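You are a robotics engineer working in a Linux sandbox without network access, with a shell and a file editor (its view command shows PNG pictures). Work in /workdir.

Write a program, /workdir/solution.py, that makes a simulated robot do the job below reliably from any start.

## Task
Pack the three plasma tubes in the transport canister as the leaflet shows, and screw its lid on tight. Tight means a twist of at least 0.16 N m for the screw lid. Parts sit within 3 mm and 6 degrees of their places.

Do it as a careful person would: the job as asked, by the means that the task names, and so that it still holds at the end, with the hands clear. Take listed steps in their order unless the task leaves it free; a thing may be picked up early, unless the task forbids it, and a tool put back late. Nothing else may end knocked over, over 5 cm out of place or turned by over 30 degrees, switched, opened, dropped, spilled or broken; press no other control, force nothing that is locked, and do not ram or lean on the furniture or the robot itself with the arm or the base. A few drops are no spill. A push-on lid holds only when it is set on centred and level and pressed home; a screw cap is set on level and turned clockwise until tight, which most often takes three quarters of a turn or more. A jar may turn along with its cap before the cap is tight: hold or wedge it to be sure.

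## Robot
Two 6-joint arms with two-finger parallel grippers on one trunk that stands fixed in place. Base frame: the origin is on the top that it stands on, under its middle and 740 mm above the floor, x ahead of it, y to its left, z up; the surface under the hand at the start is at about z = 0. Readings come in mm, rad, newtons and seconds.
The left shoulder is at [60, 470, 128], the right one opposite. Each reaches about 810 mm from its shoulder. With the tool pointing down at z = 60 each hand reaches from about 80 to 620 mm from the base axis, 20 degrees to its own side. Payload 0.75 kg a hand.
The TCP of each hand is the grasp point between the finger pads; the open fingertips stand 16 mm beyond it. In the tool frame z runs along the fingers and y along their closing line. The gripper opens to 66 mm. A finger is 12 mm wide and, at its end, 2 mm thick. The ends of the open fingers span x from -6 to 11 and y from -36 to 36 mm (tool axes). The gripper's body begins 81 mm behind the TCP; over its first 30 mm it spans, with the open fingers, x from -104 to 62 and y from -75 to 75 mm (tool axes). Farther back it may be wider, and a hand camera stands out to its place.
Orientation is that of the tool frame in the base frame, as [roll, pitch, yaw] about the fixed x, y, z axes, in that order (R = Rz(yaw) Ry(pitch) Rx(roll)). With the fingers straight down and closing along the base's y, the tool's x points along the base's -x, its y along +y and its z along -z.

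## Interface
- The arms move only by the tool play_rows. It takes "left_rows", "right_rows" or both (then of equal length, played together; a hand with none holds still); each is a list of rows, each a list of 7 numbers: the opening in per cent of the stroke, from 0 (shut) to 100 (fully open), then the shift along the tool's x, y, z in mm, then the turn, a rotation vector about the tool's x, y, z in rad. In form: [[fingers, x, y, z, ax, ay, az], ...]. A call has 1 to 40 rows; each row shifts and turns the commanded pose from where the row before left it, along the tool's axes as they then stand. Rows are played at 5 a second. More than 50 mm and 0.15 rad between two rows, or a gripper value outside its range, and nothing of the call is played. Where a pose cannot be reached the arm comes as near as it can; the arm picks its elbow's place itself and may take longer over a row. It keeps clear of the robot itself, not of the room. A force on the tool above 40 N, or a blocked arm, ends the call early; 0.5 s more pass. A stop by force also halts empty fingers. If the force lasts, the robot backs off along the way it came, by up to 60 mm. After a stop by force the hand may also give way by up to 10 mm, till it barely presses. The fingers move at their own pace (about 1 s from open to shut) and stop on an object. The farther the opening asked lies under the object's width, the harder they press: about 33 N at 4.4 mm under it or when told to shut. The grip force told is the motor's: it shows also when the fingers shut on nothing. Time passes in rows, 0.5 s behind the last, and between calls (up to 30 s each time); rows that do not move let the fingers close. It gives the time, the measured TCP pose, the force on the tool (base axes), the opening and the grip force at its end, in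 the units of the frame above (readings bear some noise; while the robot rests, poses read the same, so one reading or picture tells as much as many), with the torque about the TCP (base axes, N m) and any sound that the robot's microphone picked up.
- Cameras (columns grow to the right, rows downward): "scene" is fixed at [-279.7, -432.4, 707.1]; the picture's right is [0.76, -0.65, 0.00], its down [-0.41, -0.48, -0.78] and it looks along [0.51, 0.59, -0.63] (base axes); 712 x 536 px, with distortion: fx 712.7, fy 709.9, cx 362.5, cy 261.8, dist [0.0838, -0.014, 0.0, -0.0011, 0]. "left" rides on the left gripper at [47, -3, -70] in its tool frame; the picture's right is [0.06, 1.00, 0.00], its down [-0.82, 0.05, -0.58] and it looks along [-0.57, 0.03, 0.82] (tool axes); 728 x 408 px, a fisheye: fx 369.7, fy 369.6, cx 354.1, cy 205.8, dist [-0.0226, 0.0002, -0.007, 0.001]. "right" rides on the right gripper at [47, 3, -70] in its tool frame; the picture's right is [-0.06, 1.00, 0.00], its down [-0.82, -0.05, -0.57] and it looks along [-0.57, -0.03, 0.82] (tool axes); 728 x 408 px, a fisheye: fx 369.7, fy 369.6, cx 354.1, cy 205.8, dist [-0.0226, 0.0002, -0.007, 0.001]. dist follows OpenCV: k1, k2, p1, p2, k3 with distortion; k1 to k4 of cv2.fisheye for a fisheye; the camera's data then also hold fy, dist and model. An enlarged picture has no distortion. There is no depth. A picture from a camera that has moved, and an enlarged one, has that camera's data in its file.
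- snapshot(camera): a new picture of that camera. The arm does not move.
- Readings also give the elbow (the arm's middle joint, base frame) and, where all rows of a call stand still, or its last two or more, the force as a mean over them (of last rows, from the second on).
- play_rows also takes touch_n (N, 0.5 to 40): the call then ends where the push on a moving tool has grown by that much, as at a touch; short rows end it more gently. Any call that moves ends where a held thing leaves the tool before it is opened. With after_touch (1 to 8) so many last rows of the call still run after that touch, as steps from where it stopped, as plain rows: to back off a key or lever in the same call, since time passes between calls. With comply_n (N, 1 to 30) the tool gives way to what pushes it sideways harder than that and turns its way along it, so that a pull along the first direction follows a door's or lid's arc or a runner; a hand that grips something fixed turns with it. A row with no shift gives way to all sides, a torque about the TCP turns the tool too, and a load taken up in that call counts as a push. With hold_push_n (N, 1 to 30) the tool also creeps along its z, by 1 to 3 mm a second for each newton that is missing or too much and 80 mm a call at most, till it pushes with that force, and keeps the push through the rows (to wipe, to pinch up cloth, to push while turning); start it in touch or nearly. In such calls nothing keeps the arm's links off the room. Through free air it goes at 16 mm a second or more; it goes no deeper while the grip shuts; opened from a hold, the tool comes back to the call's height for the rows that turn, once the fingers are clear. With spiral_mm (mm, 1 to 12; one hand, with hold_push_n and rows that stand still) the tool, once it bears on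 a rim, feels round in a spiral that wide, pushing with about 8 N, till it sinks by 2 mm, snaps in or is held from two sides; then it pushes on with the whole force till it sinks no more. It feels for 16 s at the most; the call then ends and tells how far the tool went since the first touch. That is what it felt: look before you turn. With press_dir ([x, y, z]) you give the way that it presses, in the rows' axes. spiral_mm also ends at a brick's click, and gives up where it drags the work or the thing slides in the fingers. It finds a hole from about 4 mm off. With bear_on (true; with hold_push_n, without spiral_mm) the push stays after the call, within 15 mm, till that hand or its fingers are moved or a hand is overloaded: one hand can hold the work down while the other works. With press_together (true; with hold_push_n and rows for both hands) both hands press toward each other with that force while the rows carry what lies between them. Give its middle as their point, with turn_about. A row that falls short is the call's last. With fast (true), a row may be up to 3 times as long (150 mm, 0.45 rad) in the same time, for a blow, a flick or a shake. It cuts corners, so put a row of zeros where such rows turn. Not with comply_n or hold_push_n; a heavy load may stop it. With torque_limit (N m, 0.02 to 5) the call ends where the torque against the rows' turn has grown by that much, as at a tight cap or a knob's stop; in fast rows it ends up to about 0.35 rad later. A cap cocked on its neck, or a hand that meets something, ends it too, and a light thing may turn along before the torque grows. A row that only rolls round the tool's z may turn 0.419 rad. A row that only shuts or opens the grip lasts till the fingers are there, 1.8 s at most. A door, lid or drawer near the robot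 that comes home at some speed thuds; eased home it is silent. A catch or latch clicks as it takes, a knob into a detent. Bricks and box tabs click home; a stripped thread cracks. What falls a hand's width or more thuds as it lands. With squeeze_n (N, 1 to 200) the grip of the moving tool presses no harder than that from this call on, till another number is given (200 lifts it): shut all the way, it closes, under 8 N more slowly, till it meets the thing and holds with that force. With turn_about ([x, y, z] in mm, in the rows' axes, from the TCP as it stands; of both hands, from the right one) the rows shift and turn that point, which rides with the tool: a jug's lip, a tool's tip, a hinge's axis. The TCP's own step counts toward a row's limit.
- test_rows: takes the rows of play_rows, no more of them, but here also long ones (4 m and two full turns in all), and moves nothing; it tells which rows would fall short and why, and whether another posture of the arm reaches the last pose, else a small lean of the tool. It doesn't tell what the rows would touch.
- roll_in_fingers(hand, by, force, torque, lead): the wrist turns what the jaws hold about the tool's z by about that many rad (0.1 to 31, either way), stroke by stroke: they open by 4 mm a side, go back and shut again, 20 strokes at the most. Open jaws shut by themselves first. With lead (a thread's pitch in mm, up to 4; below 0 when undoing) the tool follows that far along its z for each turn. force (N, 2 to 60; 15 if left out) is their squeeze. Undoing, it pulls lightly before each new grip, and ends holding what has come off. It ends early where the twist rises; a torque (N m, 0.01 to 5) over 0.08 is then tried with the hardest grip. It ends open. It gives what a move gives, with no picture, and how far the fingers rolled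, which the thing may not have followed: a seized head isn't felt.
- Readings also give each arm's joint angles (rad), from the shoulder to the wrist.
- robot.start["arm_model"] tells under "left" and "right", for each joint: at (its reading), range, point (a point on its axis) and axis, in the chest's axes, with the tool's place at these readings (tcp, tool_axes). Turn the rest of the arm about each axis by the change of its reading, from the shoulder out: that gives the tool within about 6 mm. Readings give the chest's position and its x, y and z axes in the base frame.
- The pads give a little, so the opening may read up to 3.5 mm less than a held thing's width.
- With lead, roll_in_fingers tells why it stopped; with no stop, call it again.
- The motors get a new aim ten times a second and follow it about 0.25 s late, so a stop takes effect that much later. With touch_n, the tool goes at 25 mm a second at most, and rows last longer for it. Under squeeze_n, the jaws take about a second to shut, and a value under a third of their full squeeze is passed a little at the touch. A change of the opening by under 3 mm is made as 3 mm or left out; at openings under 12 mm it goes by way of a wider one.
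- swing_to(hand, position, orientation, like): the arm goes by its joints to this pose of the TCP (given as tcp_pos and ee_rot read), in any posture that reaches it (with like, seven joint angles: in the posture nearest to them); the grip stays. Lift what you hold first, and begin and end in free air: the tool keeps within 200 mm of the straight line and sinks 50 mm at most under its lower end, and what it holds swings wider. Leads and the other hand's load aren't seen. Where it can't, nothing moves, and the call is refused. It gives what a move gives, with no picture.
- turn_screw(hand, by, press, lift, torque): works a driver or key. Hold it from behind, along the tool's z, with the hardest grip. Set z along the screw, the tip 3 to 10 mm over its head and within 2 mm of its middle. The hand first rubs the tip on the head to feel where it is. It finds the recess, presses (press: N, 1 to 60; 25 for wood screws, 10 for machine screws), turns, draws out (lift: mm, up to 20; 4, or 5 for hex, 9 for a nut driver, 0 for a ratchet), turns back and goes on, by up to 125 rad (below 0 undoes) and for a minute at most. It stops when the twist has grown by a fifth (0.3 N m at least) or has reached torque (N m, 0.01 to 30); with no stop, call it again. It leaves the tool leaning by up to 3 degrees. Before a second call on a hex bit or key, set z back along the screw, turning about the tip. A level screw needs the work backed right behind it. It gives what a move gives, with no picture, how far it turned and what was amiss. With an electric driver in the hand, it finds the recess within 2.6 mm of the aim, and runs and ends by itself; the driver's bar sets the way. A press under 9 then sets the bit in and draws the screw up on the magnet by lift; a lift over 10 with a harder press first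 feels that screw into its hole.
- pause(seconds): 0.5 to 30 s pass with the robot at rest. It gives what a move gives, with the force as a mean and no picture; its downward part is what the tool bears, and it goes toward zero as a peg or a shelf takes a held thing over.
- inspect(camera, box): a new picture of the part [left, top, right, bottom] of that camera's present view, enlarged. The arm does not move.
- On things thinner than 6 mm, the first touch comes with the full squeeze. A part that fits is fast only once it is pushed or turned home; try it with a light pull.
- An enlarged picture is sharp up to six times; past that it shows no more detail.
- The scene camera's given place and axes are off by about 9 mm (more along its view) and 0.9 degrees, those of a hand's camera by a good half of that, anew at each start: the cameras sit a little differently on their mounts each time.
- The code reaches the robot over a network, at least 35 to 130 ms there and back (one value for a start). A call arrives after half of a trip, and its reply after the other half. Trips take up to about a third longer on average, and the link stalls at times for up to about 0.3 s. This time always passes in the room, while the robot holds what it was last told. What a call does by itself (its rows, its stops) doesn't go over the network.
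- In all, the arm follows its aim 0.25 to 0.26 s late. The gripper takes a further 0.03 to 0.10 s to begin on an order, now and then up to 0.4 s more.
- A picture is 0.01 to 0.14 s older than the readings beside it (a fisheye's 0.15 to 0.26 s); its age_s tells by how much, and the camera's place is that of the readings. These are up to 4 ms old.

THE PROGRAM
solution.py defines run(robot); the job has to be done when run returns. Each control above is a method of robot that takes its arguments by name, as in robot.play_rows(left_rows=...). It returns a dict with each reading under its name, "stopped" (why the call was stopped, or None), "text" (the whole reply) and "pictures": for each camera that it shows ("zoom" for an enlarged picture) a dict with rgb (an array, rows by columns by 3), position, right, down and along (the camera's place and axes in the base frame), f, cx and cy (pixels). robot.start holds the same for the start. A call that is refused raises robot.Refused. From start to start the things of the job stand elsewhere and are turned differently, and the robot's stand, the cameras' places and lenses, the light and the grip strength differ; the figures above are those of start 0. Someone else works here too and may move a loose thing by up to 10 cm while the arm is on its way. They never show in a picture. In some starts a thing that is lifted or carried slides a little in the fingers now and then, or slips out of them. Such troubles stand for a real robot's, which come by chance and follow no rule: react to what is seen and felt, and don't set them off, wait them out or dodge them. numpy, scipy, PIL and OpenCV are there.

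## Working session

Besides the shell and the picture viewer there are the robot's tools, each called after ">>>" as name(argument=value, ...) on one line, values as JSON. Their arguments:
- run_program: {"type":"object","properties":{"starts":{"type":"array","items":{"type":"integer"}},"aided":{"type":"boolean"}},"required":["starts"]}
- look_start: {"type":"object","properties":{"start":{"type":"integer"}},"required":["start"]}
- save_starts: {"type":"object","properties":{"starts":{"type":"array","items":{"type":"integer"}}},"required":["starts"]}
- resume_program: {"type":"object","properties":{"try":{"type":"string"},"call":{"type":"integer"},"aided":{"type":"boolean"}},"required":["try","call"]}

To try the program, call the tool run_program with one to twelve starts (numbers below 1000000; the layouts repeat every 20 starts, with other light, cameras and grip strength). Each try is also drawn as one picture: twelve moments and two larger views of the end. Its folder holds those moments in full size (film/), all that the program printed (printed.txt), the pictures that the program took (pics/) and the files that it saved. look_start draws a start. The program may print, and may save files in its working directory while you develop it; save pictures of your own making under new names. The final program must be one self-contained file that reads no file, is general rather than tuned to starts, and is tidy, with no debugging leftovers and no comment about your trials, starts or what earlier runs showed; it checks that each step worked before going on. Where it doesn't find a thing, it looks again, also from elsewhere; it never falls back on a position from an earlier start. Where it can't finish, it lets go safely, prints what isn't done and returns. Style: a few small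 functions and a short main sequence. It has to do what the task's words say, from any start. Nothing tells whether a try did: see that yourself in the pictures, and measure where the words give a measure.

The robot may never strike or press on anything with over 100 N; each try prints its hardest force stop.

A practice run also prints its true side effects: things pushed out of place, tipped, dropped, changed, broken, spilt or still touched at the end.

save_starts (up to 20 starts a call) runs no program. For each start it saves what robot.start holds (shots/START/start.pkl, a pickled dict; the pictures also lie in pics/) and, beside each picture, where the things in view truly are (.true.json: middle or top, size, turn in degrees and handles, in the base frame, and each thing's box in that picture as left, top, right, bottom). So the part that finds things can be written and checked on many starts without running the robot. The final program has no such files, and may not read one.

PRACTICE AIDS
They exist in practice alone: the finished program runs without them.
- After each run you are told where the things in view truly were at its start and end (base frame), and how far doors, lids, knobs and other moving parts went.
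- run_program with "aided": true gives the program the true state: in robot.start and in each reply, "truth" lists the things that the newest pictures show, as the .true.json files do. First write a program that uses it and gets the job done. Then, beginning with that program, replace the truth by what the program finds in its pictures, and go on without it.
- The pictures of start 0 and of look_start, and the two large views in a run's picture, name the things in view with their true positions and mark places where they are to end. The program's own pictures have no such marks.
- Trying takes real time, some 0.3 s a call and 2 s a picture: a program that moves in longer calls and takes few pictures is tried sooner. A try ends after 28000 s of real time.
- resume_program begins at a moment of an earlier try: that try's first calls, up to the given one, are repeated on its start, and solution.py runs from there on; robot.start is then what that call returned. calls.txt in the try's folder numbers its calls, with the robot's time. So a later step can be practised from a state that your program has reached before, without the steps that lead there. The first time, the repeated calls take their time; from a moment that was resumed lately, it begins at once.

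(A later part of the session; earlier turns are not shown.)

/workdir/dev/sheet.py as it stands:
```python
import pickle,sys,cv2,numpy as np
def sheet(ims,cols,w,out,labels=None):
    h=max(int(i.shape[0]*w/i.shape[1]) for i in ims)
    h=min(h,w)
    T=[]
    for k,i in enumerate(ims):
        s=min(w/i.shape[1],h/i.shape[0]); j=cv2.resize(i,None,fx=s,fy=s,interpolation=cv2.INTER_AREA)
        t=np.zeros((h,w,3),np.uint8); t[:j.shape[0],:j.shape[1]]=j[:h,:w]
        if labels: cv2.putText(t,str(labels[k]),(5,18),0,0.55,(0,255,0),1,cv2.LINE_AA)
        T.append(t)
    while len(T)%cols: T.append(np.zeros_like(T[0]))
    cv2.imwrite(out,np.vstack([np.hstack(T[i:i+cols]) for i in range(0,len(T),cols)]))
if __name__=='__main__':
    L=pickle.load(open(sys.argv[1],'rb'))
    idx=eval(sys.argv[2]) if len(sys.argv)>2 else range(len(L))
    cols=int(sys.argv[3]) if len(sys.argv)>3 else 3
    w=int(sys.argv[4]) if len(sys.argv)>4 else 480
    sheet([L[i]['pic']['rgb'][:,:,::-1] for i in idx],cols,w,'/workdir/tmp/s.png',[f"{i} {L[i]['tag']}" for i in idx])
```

```bash
cd /workdir/dev; cat p7_handle.py
```

```text
# ---------------------------------------------------------------- getting ready

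def retry(step, bench, *arguments, times=10):
    """Do a step; where it fails, say so and do it again from the state it left, in another way if there is one."""
    bench.shunned = []
    for _ in range(times - 1):
        try:
            return step(bench, *arguments)
        except Failed as problem:
            print(f"{problem}; trying again")
            bench.shunned.append(bench.visited)
    return step(bench, *arguments)


def find_mount(bench, arm, vantages):
    x, y, yaw, pitch = next(vantages)
    bench.travel(arm, pose([x, -y * arm.side, 250], downward(yaw * arm.side, pitch)))
    arm.find_mount()


def calibrate(bench, arm):
    """Look at the canister from several sides and make the arm's model agree with that."""
    canister, sightings = bench.canister, []
    canister.pose = None
    bench.find([canister], [arm], reach=56)
    for yaw, pitch in (0, -0.3), (-0.9, -0.3), (-1.5, 0), (0.9, -0.3), (0, -0.6), (0.5, 0), (-0.5, -0.55):
        frame = viewpoint(canister.place + 10 * Z, arm.heading(canister.place) + arm.side * yaw, pitch, 140)
        if bench.rate(arm, [frame], 1, STROKE, None) < np.inf:
            bench.go(arm, frame)
            sightings.append((arm.q.copy(), inv(arm.pose()) @ bench.track(arm, canister, 16 if sightings else 36)))
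            canister.pose, twist = arm.calibrate(sightings)
    if len(sightings) < 3:
        raise Failed(f"the {arm.name} hand gets too few views of the canister")
    arm.mount, arm.calibrated = twist @ arm.mount, True
    return canister.place


def agree(bench, arms, places):
    """Correct the first joints, so that both arms see the canister in the same place."""
    if norm(places[0] - places[1]) < 30:
        bench.canister.note(pose(np.mean(places, 0)))
        for arm, place in zip(arms, places):
            arm.offsets[0] += arm.side * (arm.heading(bench.canister.place) - arm.heading(place))


def find_leaflet(bench, arm):
    """Note where the leaflet stands, so that the hands can keep clear of it."""
    for y, yaw in (120, 0.2), (40, 0), (200, 0.2), (120, 0.5), (200, -0.2):
        bench.go(arm, pose([150, -y * arm.side, 290], downward(yaw * arm.side, -0.35)))
        found = find_sheet(arm.look(np.array([330, 0, 20]), 400))
        if found.share > 0.85 and found.visible > 0.35:
            bench.leaflet = shifted(spin(np.arctan2(found.pose[1, 0], found.pose[0, 0])), found.pose[:3, 3] * [1, 1, 0])
            return


def survey_side(bench, arm):
    """Find the leaflet, and the parts, the rack and the boards on an arm's side."""
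    find_leaflet(bench, arm)
    with suppress(Missing):                # the other arm may yet see them
        bench.find([thing for thing in bench.things if thing.side == arm.side], [arm])
    view = bench.overview(arm, VANTAGES[0])
    bench.hide_known(view)
    bench.covered |= boards(view) & (TABLE[..., 1] * arm.side < 40)
    bench.rack = [post(tube.place * [1, 1, 0], tube.place * [1, 1, 0] + 38 * Z, 25)
                  for tube in bench.tubes if tube.pose is not None and tube.part is RACKED_TUBE]


def survey(bench):
    """Calibrate both arms and find the things. The arm nearer to the canister brings it into the other's reach."""
    canister = bench.canister
    for arm in bench.left, bench.right:
        retry(find_mount, bench, arm, iter(VANTAGES), times=len(VANTAGES))
    bench.find([canister], bench.arms(1), reach=56)
    near, far = bench.arms(-canister.place[1])
    calibrate(bench, near)
    survey_side(bench, near)
    retry(bring_in_reach, bench, canister)
    agree(bench, [near, far], [canister.place, calibrate(bench, far)])
    survey_side(bench, far)
    bench.find(bench.things)


# ---------------------------------------------------------------- picking up and putting down

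def standoff(part, held):
    """The shift back along the fingers that brings their tips clear of a part."""
    return pose(-Z * (TIP + 8 - part.hull(held)[:, 2].min()))


def approach(part, frame, held):
    """The poses for gripping a part: to look from, to start from, to grip in and to lift to."""
    grip = frame @ inv(held)
    start = grip @ standoff(part, held)
    return [start @ pose([12, 0, -25]), start, grip, shifted(grip, 60 * Z)]


def grasp(bench, arm, thing, held, plan):
    arm.open(thing.part.opening)
    bench.go(arm, plan.frames[0], plan.bend)
    close_on(bench, arm, thing, held, plan)


def close_on(bench, arm, thing, held, plan):
    """Look at a thing once more, and shut the fingers on it."""
    part, before = thing.part, thing.pose
    bench.track(arm, thing)
    if angle(before[:3, 2], thing.pose[:3, 2]) > 12 * DEG or norm(before[:3, 3] - thing.place) > 15:
        raise Failed(f"the {part.name} lies differently")
    _, start, grip, _ = approach(part, realigned(plan.frames[2] @ held, thing.pose), held)
    arm.settle(start)
    arm.move(grip, 8, free=False)
    arm.grip(part.squeeze)
    if not 1.2 * part.radius < arm.gap < 2 * part.radius + 4:
        let_go(arm, part, held)
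        raise Failed(f"the fingers missed the {part.name}")


def let_go(arm, part, held):
    """Open the fingers and draw them back. If the canister's mouth keeps them from opening, lift them out first."""
    arm.open(part.opening)
    for _ in range(4):
        if arm.gap < min(part.opening, 2 * CANISTER.radius) - 3:
            arm.open(arm.gap - 4)
            arm.move(shifted(arm.pose(), 3 * Z), free=False)
            arm.open(part.opening)
    arm.move(arm.pose() @ standoff(part, held) @ pose(-5 * Z), 12, free=False)


def pry(arm):
    """Rock the lid just above its board, in case it sticks on the board's ring."""
    foot = arm.load_pose() @ pose(-LID.half * Z)
    hand = inv(foot) @ arm.pose()
    for tilt in (0, 0), (13, 0), (-13, 0), (0, 13), (0, -13), (0, 0):
        arm.move(shifted(nudged(foot, np.r_[0, 0, 0, tilt, 0]) @ hand, 8 * Z), free=False)


def take(bench, arm, thing, held, plan):
    """Grip a thing and lift it a little."""
    grasp(bench, arm, thing, held, plan)
    frame, thing.pose = thing.pose, None
    arm.load, arm.held, arm.attempts = thing, held, 0
    if thing.part is LID and 5 < LID.foot(frame) < 25 and frame[2, 2] > 0.95:
        pry(arm)
    if thing.part is RACKED_TUBE:
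        thing.lie = FALLEN_TUBE
        arm.move(arm.pose() @ pose(-20 * Z), 6, free=False)
    arm.move(shifted(arm.pose(), 18 * Z), 8, free=False)


def check_load(arm):
    """See how the load sits in the fingers."""
    part = arm.load.part
    view = arm.look(arm.load_pose()[:3, 3], part.size + 14)
    found = find_in_fingers(view, part, arm.pose(), arm.held, arm.gap)
    if found.share > 0.6:
        arm.held = realigned(arm.held, inv(arm.pose()) @ found.pose)
    return found.share > 0.6


def ways_to_stand(part, place, arm, held):
    """The options for putting a load on the table: upright if it can be, else on its side."""
    held = flipped(held) if part in REVERSIBLE and held[2, 2] > 0 else held
    tilt = 0 if held[2, 2] < (-0.9 if part is TUBE else -0.3) else np.pi / 2 * np.sign(held[0, 2])
    frames = [pose(place, turn(Z * yaw) @ turn(-Y * tilt)) for yaw in YAWS]
    if tilt and part is TUBE:              # it is easiest to take when it lies across, with its cap outward
        frames = [frame for frame in frames if frame[:3, 2] @ around(arm.heading(place) - arm.side * np.pi / 2) > 0.9]
    frames = [shifted(frame, -part.foot(frame) * Z) @ inv(held) for frame in frames]
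    return [[shifted(frame, 30 * Z), frame, frame @ standoff(part, held)] for frame in frames]


def stand(arm, level=0.0):
    """Lower the load till its foot is on the table, or at that level, and let go of it."""
    thing = arm.load
    check_load(arm)
    arm.descend(shifted(arm.pose(), (level - thing.part.foot(arm.load_pose())) * Z))
    arm.relax()
    thing.note(arm.load_pose())
    let_go(arm, thing.part, arm.held)


def put_down(bench, arm, place):
    thing = arm.load
    options = ways_to_stand(thing.part, place, arm, arm.held)
    bench.go_best(arm, options, thing.part.opening, f"put the {thing.part.name} down")
    stand(arm)


def plan_grasp(bench, arms, thing, pitches, next_options):
    """The arm, hold and plan for the best grasp after which one of next_options(arm, held) is possible."""
    best = None, None, Plan(np.inf, None, 1)
    for arm in arms:
        for pitch in pitches:
            held = holding(thing.part, pitch * DEG)
            options = [approach(thing.part, thing.pose @ spin(yaw), held) for yaw in YAWS]
            plan = bench.choose(arm, options, thing.part.opening, thing)
            if plan.cost < best[2].cost:
                cost = plan.cost + bench.choose(arm, next_options(arm, held), thing.part.opening, thing).cost
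                best = min(best, (arm, held, plan._replace(cost=cost + abs(pitch) / 40)), key=lambda way: way[2].cost)
        if best[0]:
            break
    return best


def spare_place(bench, thing, side):
    """A free place in front of the arm on that side, where it has room to turn a thing over."""
    out = norm((TABLE - shoulder(side))[..., :2], axis=-1)
    allowed = (out > 230) & (out < 420) & (TABLE[..., 0] > 100) & (TABLE[..., 0] < 300)
    return bench.free_place(thing, np.array([230, -300 * side, 0]), allowed)


def turn_up(bench, thing):
    """Pick a thing up and set it down again, nearer to upright."""
    places = {arm: spare_place(bench, thing, arm.side) for arm in bench.arms(1)}
    for pitches in (0, 15, -15, 30, -30, 45, -45, 60, -60), (120, -120, 135, -135, 150, -150), (90, -90):
        arm, held, plan = plan_grasp(bench, bench.arms(-thing.place[1]), thing, pitches,
                                     lambda arm, held: ways_to_stand(thing.part, places[arm], arm, held))
        if arm:
            take(bench, arm, thing, held, plan)
            return put_down(bench, arm, places[arm])
    raise Failed(f"no hand gets at the {thing.part.name}")


def bring_in_reach(bench, thing, level=0.0, leeway=0.0):
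    """Find the canister and move it, if need be, to where both hands can work over it.

    The thing to grip is the canister itself or its screwed-on lid, whose foot belongs at that level.
    """
    if bench.holder(thing):
        stand(bench.holder(thing), level)
    bench.find([thing])
    if in_reach(thing.place, -leeway):
        return
    part, held = thing.part, holding(thing.part)
    goal = pose(bench.free_place(thing, thing.place, in_reach(TABLE, 12)) + (level + part.half) * Z)
    options = [approach(part, thing.pose @ spin(yaw), held) + [goal @ spin(yaw) @ inv(held)] for yaw in YAWS]
    plans = [(bench.choose(arm, options, STROKE, thing), arm) for arm in bench.free_arms(1)]
    plan, arm = min(plans, key=lambda pair: pair[0].cost)
    if plan.cost < np.inf:
        take(bench, arm, thing, held, plan)
        arm.move(shifted(plan.frames[-1], 18 * Z), 10)
        stand(arm, level)


def fetch(bench, thing):
    """Get a thing into a hand so that it can go into or onto the canister; gives the arm."""
    for _ in range(4):
        bench.find([thing])
        arm = bench.holder(thing)
        if arm or not thing.lie.perched:
            bring_in_reach(bench, bench.canister)
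        elif bench.canister.pose is None:
            bench.canister.note(pose(thing.place * [1, 1, 0] + CANISTER.half * Z))
        if arm:
            arm.attempts += 1
            options = ways_in(bench, thing, arm, arm.held)
            if arm.attempts < 4 and bench.choose(arm, options, arm.gap, bench.canister).cost < np.inf:
                return arm
            put_down(bench, arm, spare_place(bench, thing, arm.side))
        pitches = (30, 45, 60) if thing.part is TUBE else (0,)
        arm, held, plan = plan_grasp(bench, bench.arms(-thing.place[1]), thing, pitches,
                                     partial(ways_in, bench, thing))
        if arm:
            take(bench, arm, thing, held, plan)
            return arm
        turn_up(bench, thing)
    raise Failed(f"the {thing.part.name} does not stay upright")
```

```bash
cd /workdir/dev; cat p8_pack.py main.py
```

```text
# ---------------------------------------------------------------- packing

HOMES = {PAD.name: PAD_HOME, FOAM.name: FOAM_HOME, TUBE.name: TUBE_HOME}
LOWEST_TIPS = {PAD.name: 64, FOAM.name: 68, TUBE.name: 103}      # clear of the rim and of the other tubes
TIGHT = 0.36                               # N m: well over the 0.16 asked, as the wrist's friction blurs the reading
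WOUND_BACK = 2.6                           # the wrist's roll at the start of a stroke on the lid


def foam_stance(lean=18, shift=-4.5):
    """The foam, leaning by so many degrees on one edge of its foot and shifted toward that edge."""
    edge = pose([FOAM.radius, 0, -FOAM.half])
    return shifted(edge, shift * X) @ pose(axes=turn(lean * DEG * Y)) @ inv(edge)


def inside(bench, thing, height):
    """The point at a height over the canister's foot, on the line along which a thing goes in."""
    point = bench.canister.place + (height - CANISTER.half) * Z
    if thing in bench.tubes:
        point += apply(bench.holes, HOLES[bench.filled() - (thing in bench.packed)]) * [1, 1, 0]
    return point


def entry_height(bench, thing):
    return FOAM_HOME + FOAM.half if thing in bench.tubes else 2 * CANISTER.half


def carry_height(bench):
    """The height of a load's foot at which it clears what stands in the canister, even if it slides a little."""
    return TUBE_HOME + TUBE.half + 28 if bench.filled() else SAFE_HEIGHT


def ways_in(bench, thing, arm, held):
    """The options for bringing a thing in: the poses to look at the canister from, and at the entry."""
    part, entry, options = thing.part, inside(bench, thing, entry_height(bench, thing)), []
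    for yaw in [arm.heading(entry) + WOUND_BACK] if thing is bench.lid else YAWS:
        upright = pose(entry + part.half * Z, turn(Z * yaw))
        frames = [upright @ inv(held)] + [upright @ foam_stance() @ inv(held)] * (part is FOAM)
        for side in 1, -1:
            beside = pose(entry, frames[0][:3, :3]) @ pose(Y * side * max(3.8 * part.radius, 60))
            rise = carry_height(bench) - part.foot(beside @ held)
            options.append([beside @ pose(Z * rise / beside[2, 2]), *frames])
    return options


def see_holes(bench, arm):
    """Find how the foam in the canister is turned, and see that the tubes packed so far are still in it."""
    view = bench.look(arm, inside(bench, bench.foam, 85), 45, bench.canister)
    foam = spun(view, shifted(bench.holes, inside(bench, bench.foam, FOAM_HOME)), bench.filled())
    if any(purple_caps(view, foam)[:bench.filled()] < 0.3):
        raise Failed("a packed tube is not seen in the canister")
    model = partial(packed_edges, filled=bench.filled())
    guesses = [best_shift(view, model, foam @ spin(a * DEG), grid(1.5, 0.75), 0.8) for a in range(-30, 31, 2)]
    found = fit(view, model, likeliest(guesses, 1)[0], 1.5, 1, 5).pose
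    bench.holes = spin(np.arctan2(found[1, 0], found[0, 0]))


def bring_over(bench, arm):
    """Bring the load to just over its entry, by what the camera sees of it and of the canister.

    Gives the tool's pose as a function of the height of the load's foot.
    """
    thing, held, holes = arm.load, arm.held, bench.holes
    options = ways_in(bench, thing, arm, held)
    frames = bench.go_best(arm, options, arm.gap, f"bring the {thing.part.name} in", bench.canister)
    if not check_load(arm) or angle(held[:3, 2], arm.held[:3, 2]) > 12 * DEG:
        raise Failed(f"the {thing.part.name} is not where it was in the fingers")
    bench.track(arm, bench.canister)
    if bench.foam in bench.packed:
        see_holes(bench, arm)
    if thing in bench.tubes and angle(holes[:3, 0], bench.holes[:3, 0]) > 15 * DEG:
        raise Failed("the foam insert has turned")

    def at(foot, stance=foam_stance() if thing is bench.foam else pose()):
        upright = pose(inside(bench, thing, foot + thing.part.half), (frames[1] @ held)[:3, :3])
        return upright @ stance @ inv(arm.held)
    arm.move(at(carry_height(bench)))
    arm.move(at(entry_height(bench, thing) + 14))
    arm.settle(at(entry_height(bench, thing) + 4))
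    return at


def lower(arm, goal):
    """Lower the load; if it catches on the way, lift it again."""
    start = arm.pose()
    if not arm.descend(goal):
        arm.move(shifted(start, 10 * Z), 8, free=False)
        raise Failed(f"the {arm.load.part.name} caught on the way in")


def insert(bench, arm):
    """Put the load in as deep as the fingers can go, and let it slide the rest of the way."""
    thing, at = arm.load, bring_over(bench, arm)
    if thing is bench.foam:                # it fits closely: dip one edge in, then stand it up against the wall
        dipped = entry_height(bench, thing) - 6.5
        lower(arm, at(dipped))
        for stance in foam_stance(13, 1), foam_stance(0, 4):
            at = partial(at, stance=stance)
            arm.move(at(dipped), 1.5, free=False)
    tips = apply(at(0), hand_points(arm.gap))[:, 2].min() - inside(bench, thing, 0)[2]
    lower(arm, at(max(LOWEST_TIPS[thing.part.name] - tips, HOMES[thing.part.name] - thing.part.half)))
    let_go(arm, thing.part, arm.held)


def pad_excess(bench, arm):
    """How far over its place the pad's yellow ends on the canister's far wall; None if there is none."""
    view = bench.look(arm, bench.canister.place, 55, bench.canister)
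    away = np.arctan2(*(bench.canister.place - view.eye)[1::-1]) + np.linspace(-0.5, 0.5, 9)
    heights = np.arange(10, 80.0)
    wall = np.array([inside(bench, bench.pad, height) + 23 * around(away) for height in heights])
    yellow = np.median(np.nan_to_num(view.tint_at(wall, YELLOW)), 1)
    fall = yellow[:-6] - yellow[6:]
    return heights[np.argmax(fall)] + 3 - PAD_HOME - PAD.half if fall.max() > 0.15 else None


def top_excess(bench, arm, thing):
    """How far over its place the foam or the last tube stands; None if it is not there."""
    view, part = bench.look(arm, inside(bench, thing, 90), 50, bench.canister), thing.part
    home, yaws = inside(bench, thing, HOMES[part.name]), np.arange(0, 120 if part is FOAM else 1, 12) * DEG

    def top(eye):
        model = part.edges(eye)
        return only(model, model.points[:, 2] > 22)
    for heights, shift, tilt in ([-1, 1], 1.5, 1), (range(6, 45, 6), 4, 8):
        fits = [fit(view, top, shifted(spin(yaw), home + up * Z), shift, tilt) for up in heights for yaw in yaws]
        found = max(fits, key=lambda found: found.share)
        off = apply(found.pose, part.half * Z) - home - part.half * Z
        if found.share > 0.7 and norm(off[:2]) < 10:       # not the tube beside it
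            return off @ view.axes[:, 1] / view.axes[2, 1]
    return None


def excess(bench, thing):
    """Look into the canister, again from elsewhere if need be: how far over its place does a thing stand?"""
    try:
        bench.find([bench.canister])
    except Missing:
        return None                        # the thing may lie on the canister and hide it
    place = inside(bench, thing, 45 if thing is bench.pad else 75)
    pitches = (0.1,) if thing is bench.pad else (-0.45, -0.3)
    for turns, arm in itertools.product([(0, -0.3, 0.3, -0.9, 0.9), (-0.6, 0.6, -1.3, 1.3)], bench.arms(thing.side)):
        facing = np.arctan2(*(bench.canister.place - place)[1::-1]) if thing in bench.tubes else arm.heading(place)
        options = [[viewpoint(place, facing + yaw, pitch)] for yaw in turns for pitch in pitches]
        plan = bench.choose(arm, options, STROKE)
        if plan.cost < np.inf:
            bench.go(arm, plan.frames[0], plan.bend)
            arm.open()
            bench.track(arm, bench.canister)
            high = pad_excess(bench, arm) if thing is bench.pad else top_excess(bench, arm, thing)
            if thing is bench.foam:
                see_holes(bench, arm)
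            if high is not None:
                return high
    return None


def push_home(bench, thing, high):
    """Push a thing that stands too high down with the shut fingers, gently and while it gives way."""
    arm = bench.arms(thing.side)[0]
    top = inside(bench, thing, HOMES[thing.part.name] + thing.part.half + high + TIP)
    frames = [pose(top, downward(yaw)) @ pose(-PAD_X * X) for yaw in YAWS]
    arm.grip(5)
    bench.go_best(arm, [[shifted(frame, 22 * Z), frame] for frame in frames], 0, "push", bench.canister)
    start = arm.pose()
    arm.descend(shifted(start, -(high + 22) * Z))
    arm.move(start, free=False)


def pack(bench, thing):
    """Put a thing in the canister, and see that it sits in its place."""
    if thing not in bench.packed:
        try:
            insert(bench, fetch(bench, thing))
        except Missing as problem:
            if bench.holder(thing) or thing.pose is not None:
                raise
            print(f"{problem}; looking in the canister")
        bench.packed.append(thing)
    high = excess(bench, thing)
    if high is None or high > (22 if thing is bench.foam else 40):
        bench.packed.remove(thing)
        raise Failed(f"the {thing.part.name} is not in the canister")
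    if high > 3 and thing is not bench.pad:     # the foam will push the pad down
        push_home(bench, thing, high)
        raise Failed(f"the {thing.part.name} stood {high:.0f} mm too high")


# ---------------------------------------------------------------- the lid

def stroke(bench, arm, held, middle, sweep):
    """Turn the lid clockwise while pressing it down, and let go of it."""
    axes = realigned(arm.pose() @ held, pose())[:3, :3]
    try:
        arm.press([pose(middle - THREAD * a * Z, turn(-Z * a) @ axes) @ inv(held)
                   for a in np.linspace(0, sweep, int(sweep / 0.12))], 12)
    finally:
        bench.lid.note(arm.pose() @ held)
        arm.relax()
        let_go(arm, LID, held)


def set_lid_on(bench):
    """Set the lid on the canister, and start it on its thread."""
    lid = bench.lid
    bench.find([lid])
    if lid.lie is LID_ON_CANISTER:
        return screw_on(bench, 5.4)
    arm = fetch(bench, lid)
    if not arm.descend(bring_over(bench, arm)(LID_SET_ON - LID.half - 1)):
        check_load(arm)                    # it has slid down in the fingers, or the turn will centre it
    lid.lie = LID_ON_CANISTER
    stroke(bench, arm, arm.held, inside(bench, lid, LID_SET_ON), 5.4)


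def screw_on(bench, sweep):
    """Take a new grip on the lid with the wrist wound back, and turn it further."""
    lid, held = bench.lid, holding(LID)
    lid.lies, bench.canister.pose = (LID_ON_CANISTER,), None     # from now on the lid stands for both
    bench.find([lid])
    for arm in bench.arms(1):
        frames = approach(LID, lid.pose @ spin(arm.heading(lid.place) + min(WOUND_BACK, sweep / 2)), held)
        plan = bench.choose(arm, [frames[:3]], STROKE, lid)
        if plan.cost < np.inf:
            grasp(bench, arm, lid, held, plan)
            return stroke(bench, arm, held, lid.place, sweep)
    raise Failed("no hand gets at the lid on the canister")


def side_hold(lid, yaw):
    """The poses for holding the canister from the side, under the lid's rim: to look from, start from and grip in."""
    axes = downward(yaw, -57 * DEG)
    grip = pose(lid.place + (18 - LID_HOME) * Z, axes) @ pose([-PAD_X, 0, -10])
    return [shifted(grip @ pose(-55 * Z), 30 * Z), grip @ pose(-40 * Z), grip]


def plan_tightening(bench, held):
    """The best way for one hand to hold the canister while the other twists the lid from above."""
    lid, ways = bench.lid, []
    for holder, twister in bench.arms(1), bench.arms(-1):
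        for slant in np.linspace(-0.9, 0.9, 13):
            yaw = holder.heading(lid.place) + slant
            hold = bench.choose(holder, [side_hold(lid, yaw)], STROKE, lid)
            frames = approach(LID, lid.pose @ spin(yaw - np.pi), held)[:3]
            twist = bench.choose(twister, [frames + [shifted(frames[0], 90 * around(yaw))]], STROKE, lid)
            ways.append((hold.cost + twist.cost + 2 * abs(slant), holder, hold, twister, twist, yaw))
    cost, *way = min(ways, key=lambda way: way[0])
    if cost == np.inf:
        raise Failed("there is no room to hold the canister")
    return way


def twist_tight(arm):
    """Turn the gripped lid in short strokes till the wrist's torque shows that it is tight; gives that torque."""
    steps = arm.aim[5] + arm.side * np.linspace(-0.125, 0.125, 13)
    arm.open()
    arm.roll_to(steps[0] - 0.05 * arm.side)
    arm.roll_to(steps[0])
    idle, peaks = arm.torque, []
    while len(peaks) < 60:
        arm.grip(LID.squeeze)
        peaks.append(0)
        for joint in steps[1:]:
            arm.roll_to(joint)
            peaks[-1] = max(peaks[-1], arm.torque - idle)
            if peaks[-1] > TIGHT:
                break
        arm.roll_to(arm.q[5])
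        arm.open()
        if peaks[-1] > TIGHT or sum(peak > 0.7 * TIGHT for peak in peaks) > 3:     # or the fingers slip
            return peaks[-1]
        arm.roll_to(steps[0])
    raise Failed("the lid does not get tight")


def tighten(bench):
    """Hold the canister with one hand and twist the lid tight with the other."""
    lid, held = bench.lid, holding(LID._replace(depth=14))
    bring_in_reach(bench, lid, LID_HOME - LID.half, leeway=10)
    holder, hold, twister, twist, yaw = plan_tightening(bench, held)
    aside = twist.frames[-1]
    holder.open()
    twister.open()
    bench.go(holder, hold.frames[0], hold.bend)
    bench.track(holder, lid)
    _, start, grip = side_hold(lid, yaw)
    holder.settle(start)
    try:
        holder.move(grip, 8, free=False)
        holder.grip(LID.squeeze)
        if holder.gap < 1.7 * CANISTER.radius:
            raise Failed("the fingers missed the canister")
        holder.press([holder.pose()], 3)
        bench.travel(twister, aside, twist.bend)
        try:
            twister.move(twist.frames[0])
            close_on(bench, twister, lid, held, twist)
            print(f"The lid has taken a twist of {twist_tight(twister):.2f} N m.")
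        finally:
            let_go(twister, LID, held)
            twister.move(aside)
            bench.park(twister)
    finally:
        holder.relax()
        holder.open()
        holder.move(start, 12, free=False)
        holder.move(hold.frames[0])


def check_lid(bench):
    """See that the lid sits level and all the way down."""
    lid, arm = bench.lid, bench.right
    bench.find([lid])
    options = [[viewpoint(lid.place, arm.heading(lid.place) + yaw, -0.4)] for yaw in np.arange(-1, 1.1, 0.5)]
    bench.go_best(arm, options, STROKE, "look at the lid")
    seen = bench.track(arm, lid)
    if seen[2, 3] > LID_HOME + 4 or angle(seen[:3, 2], Z) > 5 * DEG:
        raise Failed("the lid is not screwed down level")


def clear_hands(bench):
    """Put down whatever is still held, and take both hands away."""
    for arm in bench.arms(-1):
        if arm.load:
            put_down(bench, arm, spare_place(bench, arm.load, arm.side))
        bench.park(arm)
        arm.open()


# ---------------------------------------------------------------- the job

def run(robot):
    bench = Bench(robot)
    steps = [("find the parts", survey),
             ("put the pad in", pack, bench.pad),
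             ("put the foam insert in", pack, bench.foam),
             *((f"put tube {number} in", pack, tube) for number, tube in enumerate(bench.tubes, 1)),
             ("set the lid on", set_lid_on),
             ("screw the lid further", screw_on, 5.4),
             ("screw the lid down", screw_on, 1.8),
             ("tighten the lid", tighten),
             ("check the lid", check_lid)]
    try:
        while steps:
            _, step, *arguments = steps[0]
            retry(step, bench, *arguments)
            steps.pop(0)
        print("The canister is packed and its lid is tight.")
    except Failed as problem:
        print(f"Stopped: {problem}. Not done: " + "; ".join(step[0] for step in steps) + ".")
    try:
        retry(clear_hands, bench)
    except Failed as problem:
        print(f"The hands are not clear: {problem}.")
```

```bash
cd /workdir; cat dev/debug.py; cat dev/inject3.py; cat dev/t_slides.py | head -60; ls runs/053_start6 | head
```

```text
# ---- development logging
import pickle, time
np.set_printoptions(precision=2, suppress=True, linewidth=200)
LOG, TEXT, STATE, MOVES = [], [], {'n': 0}, []
def say(*a):
    TEXT.append(f"[{STATE['n']} p{len(LOG)-1} t{STATE.get('t',0):.0f}] " + " ".join(f"{x:.2f}" if isinstance(x, (float, np.floating)) else str(x) for x in a))
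_print = print
QUIET = False
def print(*a):
    say('PRINT', *a); QUIET or _print(*a)
class Spy:
    def __init__(s, robot):
        s._r, s.start, s.Refused = robot, robot.start, robot.Refused
        STATE['truth'] = robot.start.get('truth')
    def __getattr__(s, name):
        def call(**kw):
            STATE['n'] += 1
            r = getattr(s._r, name)(**kw)
            if r.get('truth') and r.get('pictures'): STATE['truth'] = r['truth']
            if 'time_s' in r: STATE['read'] = {k: v for k, v in r.items() if k not in ('pictures', 'truth')}; STATE['t'] = r['time_s']
            if 'out of reach' in r['text']: say('SHORT', [l[:230] for l in r['text'].split('\n') if 'out of reach' in l])
            if r.get('stopped'): say('STOPPED', name, r['stopped'][:200])
            snd = [l[:160] for l in r['text'].split('\n') if l.strip() and not l.startswith(('left', 'right', 'time_s', 'chest', 'stop')) and name not in ('inspect', 'snapshot')]
            if snd and name != 'swing_to': say('TEXT', snd)
            if name in ('inspect', 'snapshot'):
                p = dict(list(r['pictures'].values())[0]); p['jpg'] = cv2.imencode('.jpg', p.pop('rgb')[:, :, ::-1], [1, 95, cv2.IMWRITE_JPEG_SAMPLING_FACTOR, cv2.IMWRITE_JPEG_SAMPLING_FACTOR_444])[1].tobytes()
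                LOG.append(dict(n=STATE['n'], cam=kw['camera'], pic=p, truth=r.get('truth'), read=STATE.get('read'), fits=[], step=STATE.get('step')))
            return r
        return call
def fp(T): return 'None' if T is None else f"{np.round(T[:3,3],1)} ax{np.round(T[:3,2],2)}"
def tru(name, near=None):
    T = [t for t in STATE['truth'] or [] if name.split()[0] in t['name'] and 'board' not in t['name'] and 'leaflet' not in t['name']]
    if near is not None: T.sort(key=lambda t: np.linalg.norm(np.array(t['centre'][:2]) - near[:2]))
    return f"T{T[0]['centre']} t{T[0]['tilt']} y{T[0]['yaw']}" if T else ''
def wrap(owner, name, after=None, before=None):
    old = getattr(owner, name) if owner else globals()[name]
    def new(*a, **k):
        if before: before(*a, **k)
        r = old(*a, **k)
        if after: after(r, *a, **k)
        return r
    setattr(owner, name, new) if owner else globals().__setitem__(name, new)
def _looked(v, self, *a):
    v.entry = LOG[-1]; v.entry['view'] = dict(eye=v.eye, axes=v.axes)
    LOG[-1].update(tool=self.pose(), mount=self.mount.copy(), gap=self.gap, q=self.q.copy(), offsets=self.offsets.copy(), args=a)
wrap(Arm, 'look', _looked)
def _fitted(r, view, model, *a, **k):
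    e = getattr(view, 'entry', LOG[-1])
    e['fits'].append((view.project(apply(r.pose, model(apply(inv(r.pose), view.eye)).points)).astype(np.float32), r.share))
    e['hidden'] = np.packbits(view.hidden[::4, ::4]); STATE['fit'] = r
wrap(None, 'fit', _fitted)
def _rwu(r, view, part, found):
    getattr(view, 'entry', LOG[-1])['fits'].append((view.project(apply(r.pose, part.edges(apply(inv(r.pose), view.eye)).points)).astype(np.float32), r.share))
    say('  see', part.name, fp(r.pose), r.share, r.visible, 'FLIP' * int(r.pose[:3, 2] @ found.pose[:3, 2] < 0), tru(part.name, r.pose[:3, 3]))
wrap(None, 'right_way_up', _rwu)
wrap(Arm, 'find_mount', lambda r, a: say('mount', a.name, STATE['fit'].share))
wrap(None, 'calibrate', lambda r, b, a: say('calib', a.name, a.offsets / DEG, b.canister.place))
wrap(None, 'check_load', lambda r, a: say('  load', fp(a.held), STATE['fit'].share, STATE['fit'].visible, 'gap', a.gap))
wrap(None, 'close_on', lambda r, b, a, t, h, p: say('  gripped', a.name, t.part.name, 'gap', a.gap, 'cost', p.cost, 'bend', p.bend, 'off', (inv(t.pose) @ a.pose() @ h)[:3, 3], 'q', a.q))
wrap(None, 'lower', lambda r, a, g: say('  lowered', (a.pose() - g)[:3, 3], STATE['read'][a.name + '_ft_force']), lambda a, g: say('  hover', (a.pose() - g)[:3, 3]))
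wrap(None, 'excess', lambda r, b, t: say('  excess', t.part.name, r, tru(t.part.name, inside(b, t, 50))))
wrap(None, 'see_holes', lambda r, b, a: say('  holes', np.degrees(np.arctan2(b.holes[1, 0], b.holes[0, 0]))))
wrap(None, 'stand', lambda r, a, *k: say('  stood'))
wrap(None, 'pry', lambda r, a: say('  pried'))
wrap(None, 'plan_tightening', lambda r, *a: say('  tightening', r[0].name, r[1].cost, r[1].bend, r[3].cost, r[4] - r[0].heading(a[0].lid.place)))
wrap(None, 'twist_tight', lambda r, a: say('  twist', r, STATE.pop('tz')))
wrap(Arm, 'roll_to', lambda r, a, j: STATE.setdefault('tz', []).append(a.torque))
def _step(step, *a, **k):
    STATE['step'] = step.__name__; say('STEP', *(x.part.name for x in a if isinstance(x, Thing)), *[n for n, f in globals().items() if f is step][:1])
wrap(None, 'retry', None, _step)
def _played(r, self, rows, **k):
    n = self.name; R = STATE['read']
    MOVES.append(dict(n=STATE['n'], arm=n, aim=self.aim.copy(), q=self.q.copy(), at=self.pose()[:3, 3], F=R[n+'_ft_force'], T=R[n+'_wrist_torque'], gap=self.gap))
wrap(Arm, 'play', _played)
_run = run
def run(robot):
    t0 = time.time()
    try:
        _run(Spy(robot))
    except Exception:
        import traceback; say(traceback.format_exc()); _print('CRASH', traceback.format_exc()[-400:])
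    say('END real', time.time() - t0)
    pickle.dump(LOG, open('log.pkl', 'wb')); pickle.dump(MOVES, open('moves.pkl', 'wb')); open('say.txt', 'w').write("\n".join(TEXT) + "\n")
wrap(None, 'find_leaflet', lambda r, b, a: say('leaflet', a.name, b.leaflet[:2, 3], np.degrees(np.arctan2(b.leaflet[1, 0], b.leaflet[0, 0]))))
wrap(None, 'agree', lambda r, b, a, p: say('agree', p[0] - p[1], b.left.offsets[0] / DEG, b.right.offsets[0] / DEG))
def _inf(r, view, part, *a):
    STATE['fit'] = r; view.entry['fits'].append((view.project(apply(r.pose, part.edges(apply(inv(r.pose), view.eye)).points)).astype(np.float32), r.share))
wrap(None, 'find_in_fingers', _inf)


# ---- development only: let the foam and a tube fall on their sides, to practise the recovery
def _inject(robot):
    rng = np.random.default_rng(int(abs(robot.start['left_tcp_pos'][0]) * 10) + SALT)
    todo = {'foam insert': 0, 'tube': rng.integers(0, 3)}
    def taken(r, bench, arm, thing, *a):
        name = thing.part.name
        if name not in todo: return
        todo[name] -= 1
        if todo[name] != -1: return
        for _ in range(200):
            near = np.array([rng.uniform(80, 260), rng.uniform(-120, 200), 0])
            place = bench.free_place(thing, near, norm((TABLE - shoulder(arm.side))[..., :2], axis=-1) < 480)
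            yaw = arm.heading(place) + rng.uniform(-1.5, 1.5)
            low = pose(place, downward(yaw, rng.choice([-1, 1]) * (0.5 if name == 'tube' else 0.95))) @ pose(-20 * Z)
            low = shifted(low, (12 - thing.part.foot(low @ arm.held)) * Z)
            if bench.rate(arm, [low, shifted(low, 60 * Z)], 1, 66, None) < 3: break
        bench.go(arm, shifted(low, 60 * Z)); arm.move(low)
        say('DROP at', arm.load_pose()[:3, 3])
        arm.opening = min(arm.gap + 25, 66); load, arm.load = arm.load, None; arm.play([]); arm.move(shifted(arm.pose(), 60 * Z)); arm.load = load; arm.opening = 0.0; arm.play([])
    wrap(None, 'take', taken)
_run2 = run
def run(robot):
    _inject(robot); _run2(robot)
import glob,re,sys,numpy as np,collections
NOM={'pad':14.5,'foam':29,'tube':42.5,'lid':21.5,'canister':27}
cnt=collections.Counter()
for f in sorted(sum((glob.glob(g+'/say.txt') for g in sys.argv[1:]),[])):
    part=None; out=[]; L=open(f).read().split('\n'); drop=False
    for l in L:
        m=re.search(r'gripped (\w+) (\w+)',l)
        if m: part=m[2]; cnt[part]+=1; t0=int(re.search(r' t(\d+)',l)[1]); drop=False
        if 'DROP' in l: drop=True
        m=re.search(r't(\d+)\]\s+load \[(.*?)\] ax\[(.*?)\]',l)
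        if m and part:
            p=np.array(m[2].split(),float); a=np.array(m[3].split(),float)
            if a[2]<-0.93 and (abs(p[2]-NOM[part])>3.5 or abs(p[0]-3.5)>4 or abs(a[0])>0.12): out.append(f"{part} dz{p[2]-NOM[part]:.0f} dx{p[0]-3.5:.0f} a{np.degrees(a[0]):.0f}")
        if 'has left' in l and not drop: out.append(f"{part} OUT after {int(re.search(r' t(\d+)',l)[1])-t0}s")
    if out: print(f[5:-8],'; '.join(out))
print(cnt)
calls.txt
film.png
log.pkl
moves.pkl
printed.txt
say.txt
solution.py
```

```bash
cd /workdir; grep -n -i "in_fingers\|check_load\|trying again" runs/053_start6/say.txt | cut -c1-220 | head -60
```

```text
50:[128 p41 t250] PRINT the foam insert is not where it was; trying again
66:[174 p57 t352] PRINT the foam insert is not in the canister; trying again
69:[184 p60 t382] PRINT the foam insert lies differently; trying again
71:[188 p61 t395] PRINT the foam insert lies differently; trying again
97:[281 p78 t607] PRINT the tube is not in the canister; trying again
108:[326 p86 t719] PRINT the tube is not where it was in the fingers; trying again
119:[369 p97 t815] PRINT the tube is not in the canister; trying again
130:[417 p105 t928] PRINT the tube is not where it was in the fingers; trying again
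141:[456 p116 t1017] PRINT the tube is not in the canister; trying again
```

```bash
cd /workdir; sed -n 95,150p runs/053_start6/say.txt | cut -c1-200; cat dev/lg.py; ls runs | wc -l; ls runs/*/log.pkl | wc -l; du -sh runs; df -h /workdir | tail -1; nproc
```

```text
[280 p77 t607]   see canister [122.7 -41.3  32.1] ax[ 0.02 -0.01  1.  ] 0.86 0.60  T[125.0, -42.0, 31.0] t0 y-67.0
[281 p78 t607]   excess tube None T[152.0, 39.0, 7.0] t89 y168.0
[281 p78 t607] PRINT the tube is not in the canister; trying again
[286 p80 t624]   see tube [103.4  30.6  43.8] ax[0.02 0.06 1.  ] 0.22 1.00  T[152.0, 39.0, 7.0] t89 y168.0
[288 p81 t627]   see tube [340.9 108.6  53.5] ax[-0.03 -0.17  0.98] 0.60 1.00  T[152.0, 39.0, 7.0] t89 y168.0
[290 p82 t630]   see tube [149.7  38.7   4.8] ax[-0.2  -0.98  0.01] 0.90 0.96  T[152.0, 39.0, 7.0] t89 y168.0
[294 p83 t644]   see tube [148.8  38.2   6.2] ax[-0.21 -0.98  0.06] 0.90 1.00  T[152.0, 39.0, 7.0] t89 y168.0
[298 p83 t653]   gripped left tube gap 14.40 cost 5.52 bend 1 off [ 2.11 -0.21  1.34] q [ 1.23  0.35  1.97  0.85  0.5  -1.2 ]
[303 p84 t666]   load [33.2  0.2 -5.9] ax[-0.86 -0.    0.52] 0.85 0.68 gap 14.40
[310 p84 t680]   stood
[316 p85 t695]   see tube [229.6 295.2   7.2] ax[0.7  0.71 0.02] 0.82 1.00  T[232.0, 297.0, 7.0] t89 y-44.0
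[321 p85 t705]   gripped left tube gap 14.60 cost 2.64 bend 1 off [-0.24 -0.68 -0.43] q [ 0.16  0.23  2.3   0.66  1.21 -2.6 ]
[326 p86 t719]   load [-7.6  0.1 44.5] ax[ 0.4   0.   -0.92] 0.99 0.61 gap 14.60
[326 p86 t719] PRINT the tube is not where it was in the fingers; trying again
[330 p87 t726]   load [-7.5  0.2 44.4] ax[ 0.4  -0.   -0.92] 0.94 0.61 gap 14.60
[331 p88 t726]   see canister [121.4 -42.9  32.1] ax[0.   0.01 1.  ] 0.98 0.53  T[125.0, -42.0, 31.0] t0 y-67.0
[332 p89 t726]   holes 29.68
[341 p89 t742]   hover [ 0.1   0.53 38.13]
[346 p89 t752]   lowered [-0.63  0.05 -0.46] [-0.5, -1.4, 4.2]
[353 p90 t765]   see canister [124.6 -50.5  31.4] ax[0.   0.01 1.  ] 0.87 0.63  T[128.0, -50.0, 31.0] t0 y-68.0
[358 p92 t784]   see canister [125.2 -48.2  30.2] ax[0.01 0.   1.  ] 0.95 0.53  T[128.0, -50.0, 31.0] t0 y-68.0
[363 p94 t800]   see canister [124.4 -49.7  32.7] ax[0.   0.01 1.  ] 0.84 0.59  T[128.0, -50.0, 31.0] t0 y-68.0
[368 p96 t815]   see canister [125.  -48.3  29.7] ax[ 0.01 -0.    1.  ] 0.92 0.61  T[128.0, -50.0, 31.0] t0 y-68.0
[369 p97 t815]   excess tube None T[130.0, 59.0, 7.0] t89 y153.0
[369 p97 t815] PRINT the tube is not in the canister; trying again
[375 p99 t834]   see tube [108.9 138.1  50. ] ax[ 0.08 -0.    1.  ] 0.99 0.67  T[114.0, 138.0, 51.0] t0 y-76.0
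[377 p100 t838]   see tube [338.7 107.8  55.8] ax[-0.05 -0.17  0.98] 0.62 1.00  T[130.0, 59.0, 7.0] t89 y153.0
[379 p101 t841]   see tube [128.3  57.5   1.2] ax[0.43 0.9  0.02] 0.92 1.00  T[130.0, 59.0, 7.0] t89 y153.0
[383 p102 t852]   see tube [126.8  58.8   6. ] ax[0.43 0.9  0.06] 0.85 1.00  T[130.0, 59.0, 7.0] t89 y153.0
[391 p102 t868]   gripped left tube gap 14.60 cost 7.20 bend 1 off [ 0.9  -2.24  0.44] q [ 1.49  0.63  1.46 -0.27  1.57  2.72]
[396 p103 t879]   load [33.4  0.4 -4. ] ax[-0.87 -0.01  0.5 ] 0.85 0.70 gap 14.60
[403 p103 t893]   stood
[409 p104 t908]   see tube [230.3 298.    7.4] ax[0.5  0.86 0.03] 0.86 1.00  T[231.0, 299.0, 7.0] t89 y149.0
[413 p104 t916]   gripped left tube gap 14.60 cost 2.75 bend 1 off [ 0.2  -0.42 -0.73] q [ 0.08  0.13  2.45  0.78  1.09 -2.56]
[417 p105 t928]   load [-10.8   0.1  45.1] ax[ 0.46  0.01 -0.89] 0.96 0.61 gap 14.60
[417 p105 t928] PRINT the tube is not where it was in the fingers; trying again
[420 p106 t934]   load [-11.3   0.1  45.1] ax[ 0.46  0.01 -0.89] 0.97 0.61 gap 14.60
[421 p107 t934]   see canister [125.1 -50.3  32.6] ax[0.01 0.01 1.  ] 0.90 0.46  T[128.0, -50.0, 31.0] t0 y-68.0
[422 p108 t934]   holes 28.48
[431 p108 t950]   hover [-0.99 -0.12 42.06]
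[436 p108 t960]   lowered [ 0.44  0.77 -1.  ] [0.2, -0.4, 3.7]
[441 p109 t972]   see canister [121.7 -51.9  32.4] ax[0. 0. 1.] 0.85 0.59  T[126.0, -52.0, 31.0] t0 y-67.0
[446 p111 t989]   see canister [122.7 -50.6  30.7] ax[0.02 0.   1.  ] 0.94 0.51  T[126.0, -52.0, 31.0] t0 y-67.0
[451 p113 t1005]   see canister [121.5 -52.3  31.8] ax[0. 0. 1.] 0.87 0.61  T[126.0, -52.0, 31.0] t0 y-67.0
[455 p115 t1017]   see canister [122.5 -51.2  30.2] ax[ 0.01 -0.01  1.  ] 0.89 0.62  T[126.0, -52.0, 31.0] t0 y-67.0
[456 p116 t1017]   excess tube None T[193.0, 16.0, 7.0] t89 y-45.0
[456 p116 t1017] PRINT the tube is not in the canister; trying again
[461 p118 t1032]   see tube [154.6  55.1  48.4] ax[ 0.03 -0.01  1.  ] 0.27 1.00  T[193.0, 16.0, 7.0] t89 y-45.0
[463 p119 t1036]   see tube [341.6 107.8  54.2] ax[-0.05 -0.18  0.98] 0.59 1.00  T[193.0, 16.0, 7.0] t89 y-45.0
[465 p120 t1039]   see tube [190.4  14.2   5.3] ax[0.66 0.75 0.1 ] 0.86 1.00  T[193.0, 16.0, 7.0] t89 y-45.0
[470 p121 t1054]   see tube [190.3  15.2   8. ] ax[0.69 0.72 0.03] 0.92 1.00  T[193.0, 16.0, 7.0] t89 y-45.0
[473 p121 t1060]   gripped left tube gap 14.60 cost 3.45 bend 1 off [ 0.86 -0.9  -0.33] q [ 1.03  0.39  1.86  0.68  0.75 -1.79]
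[479 p122 t1077]   load [-23.3  -0.3  27.4] ax[ 0.87  0.01 -0.5 ] 0.72 0.74 gap 14.60
[480 p123 t1077]   see canister [122.  -53.6  32.2] ax[-0.01 -0.01  1.  ] 0.81 0.66  T[126.0, -52.0, 31.0] t0 y-67.0
[481 p124 t1077]   holes 28.52
[484 p124 t1085]   hover [-0.31  0.29  3.99]
import pickle,sys,cv2,numpy as np
sys.path.insert(0,'/workdir/dev')
from sheet import sheet
def load(run):
    L=pickle.load(open(f'/workdir/runs/{run}/log.pkl','rb'))
    return L
def pic(e):
    p=dict(e['pic'])
    if 'jpg' in p: p['rgb']=cv2.imdecode(np.frombuffer(p['jpg'],np.uint8),1)[:,:,::-1]
    return p
def draw(e,fits=True,gain=True):
    im=pic(e)['rgb'][:,:,::-1].copy()
    if gain:
        g=np.clip(170/np.percentile(im,90),1,3); im=np.clip(im*g,0,255).astype(np.uint8)
    if fits:
        for k,(px,sh) in enumerate(e.get('fits',[])[-fits if fits is not True else 0:]):
            c=(0,255,0) if sh>0.6 else (0,0,255)
            for u,v in px:
                if abs(u)<5000 and abs(v)<5000: cv2.circle(im,(int(u*8),int(v*8)),10,c,-1,cv2.LINE_AA,3)
    return im
if __name__=='__main__':
    L=load(sys.argv[1])
    idx=eval(sys.argv[2]) if len(sys.argv)>2 else range(len(L))
    idx=[i for i in idx if i<len(L)]
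    cols=int(sys.argv[3]) if len(sys.argv)>3 else 4
    w=int(sys.argv[4]) if len(sys.argv)>4 else 400
    f=int(sys.argv[5]) if len(sys.argv)>5 else True
    sheet([draw(L[i],f) for i in idx],cols,w,'/workdir/tmp/s.png',[f"{i} n{L[i]['n']} {L[i]['cam'][0]} "+" ".join(f"{s:.2f}" for _,s in L[i]['fits'][-4:]) for i in idx])
242
235
2.5G	runs
/dev/vda        252G  4.2G   77G   6% /
2
```

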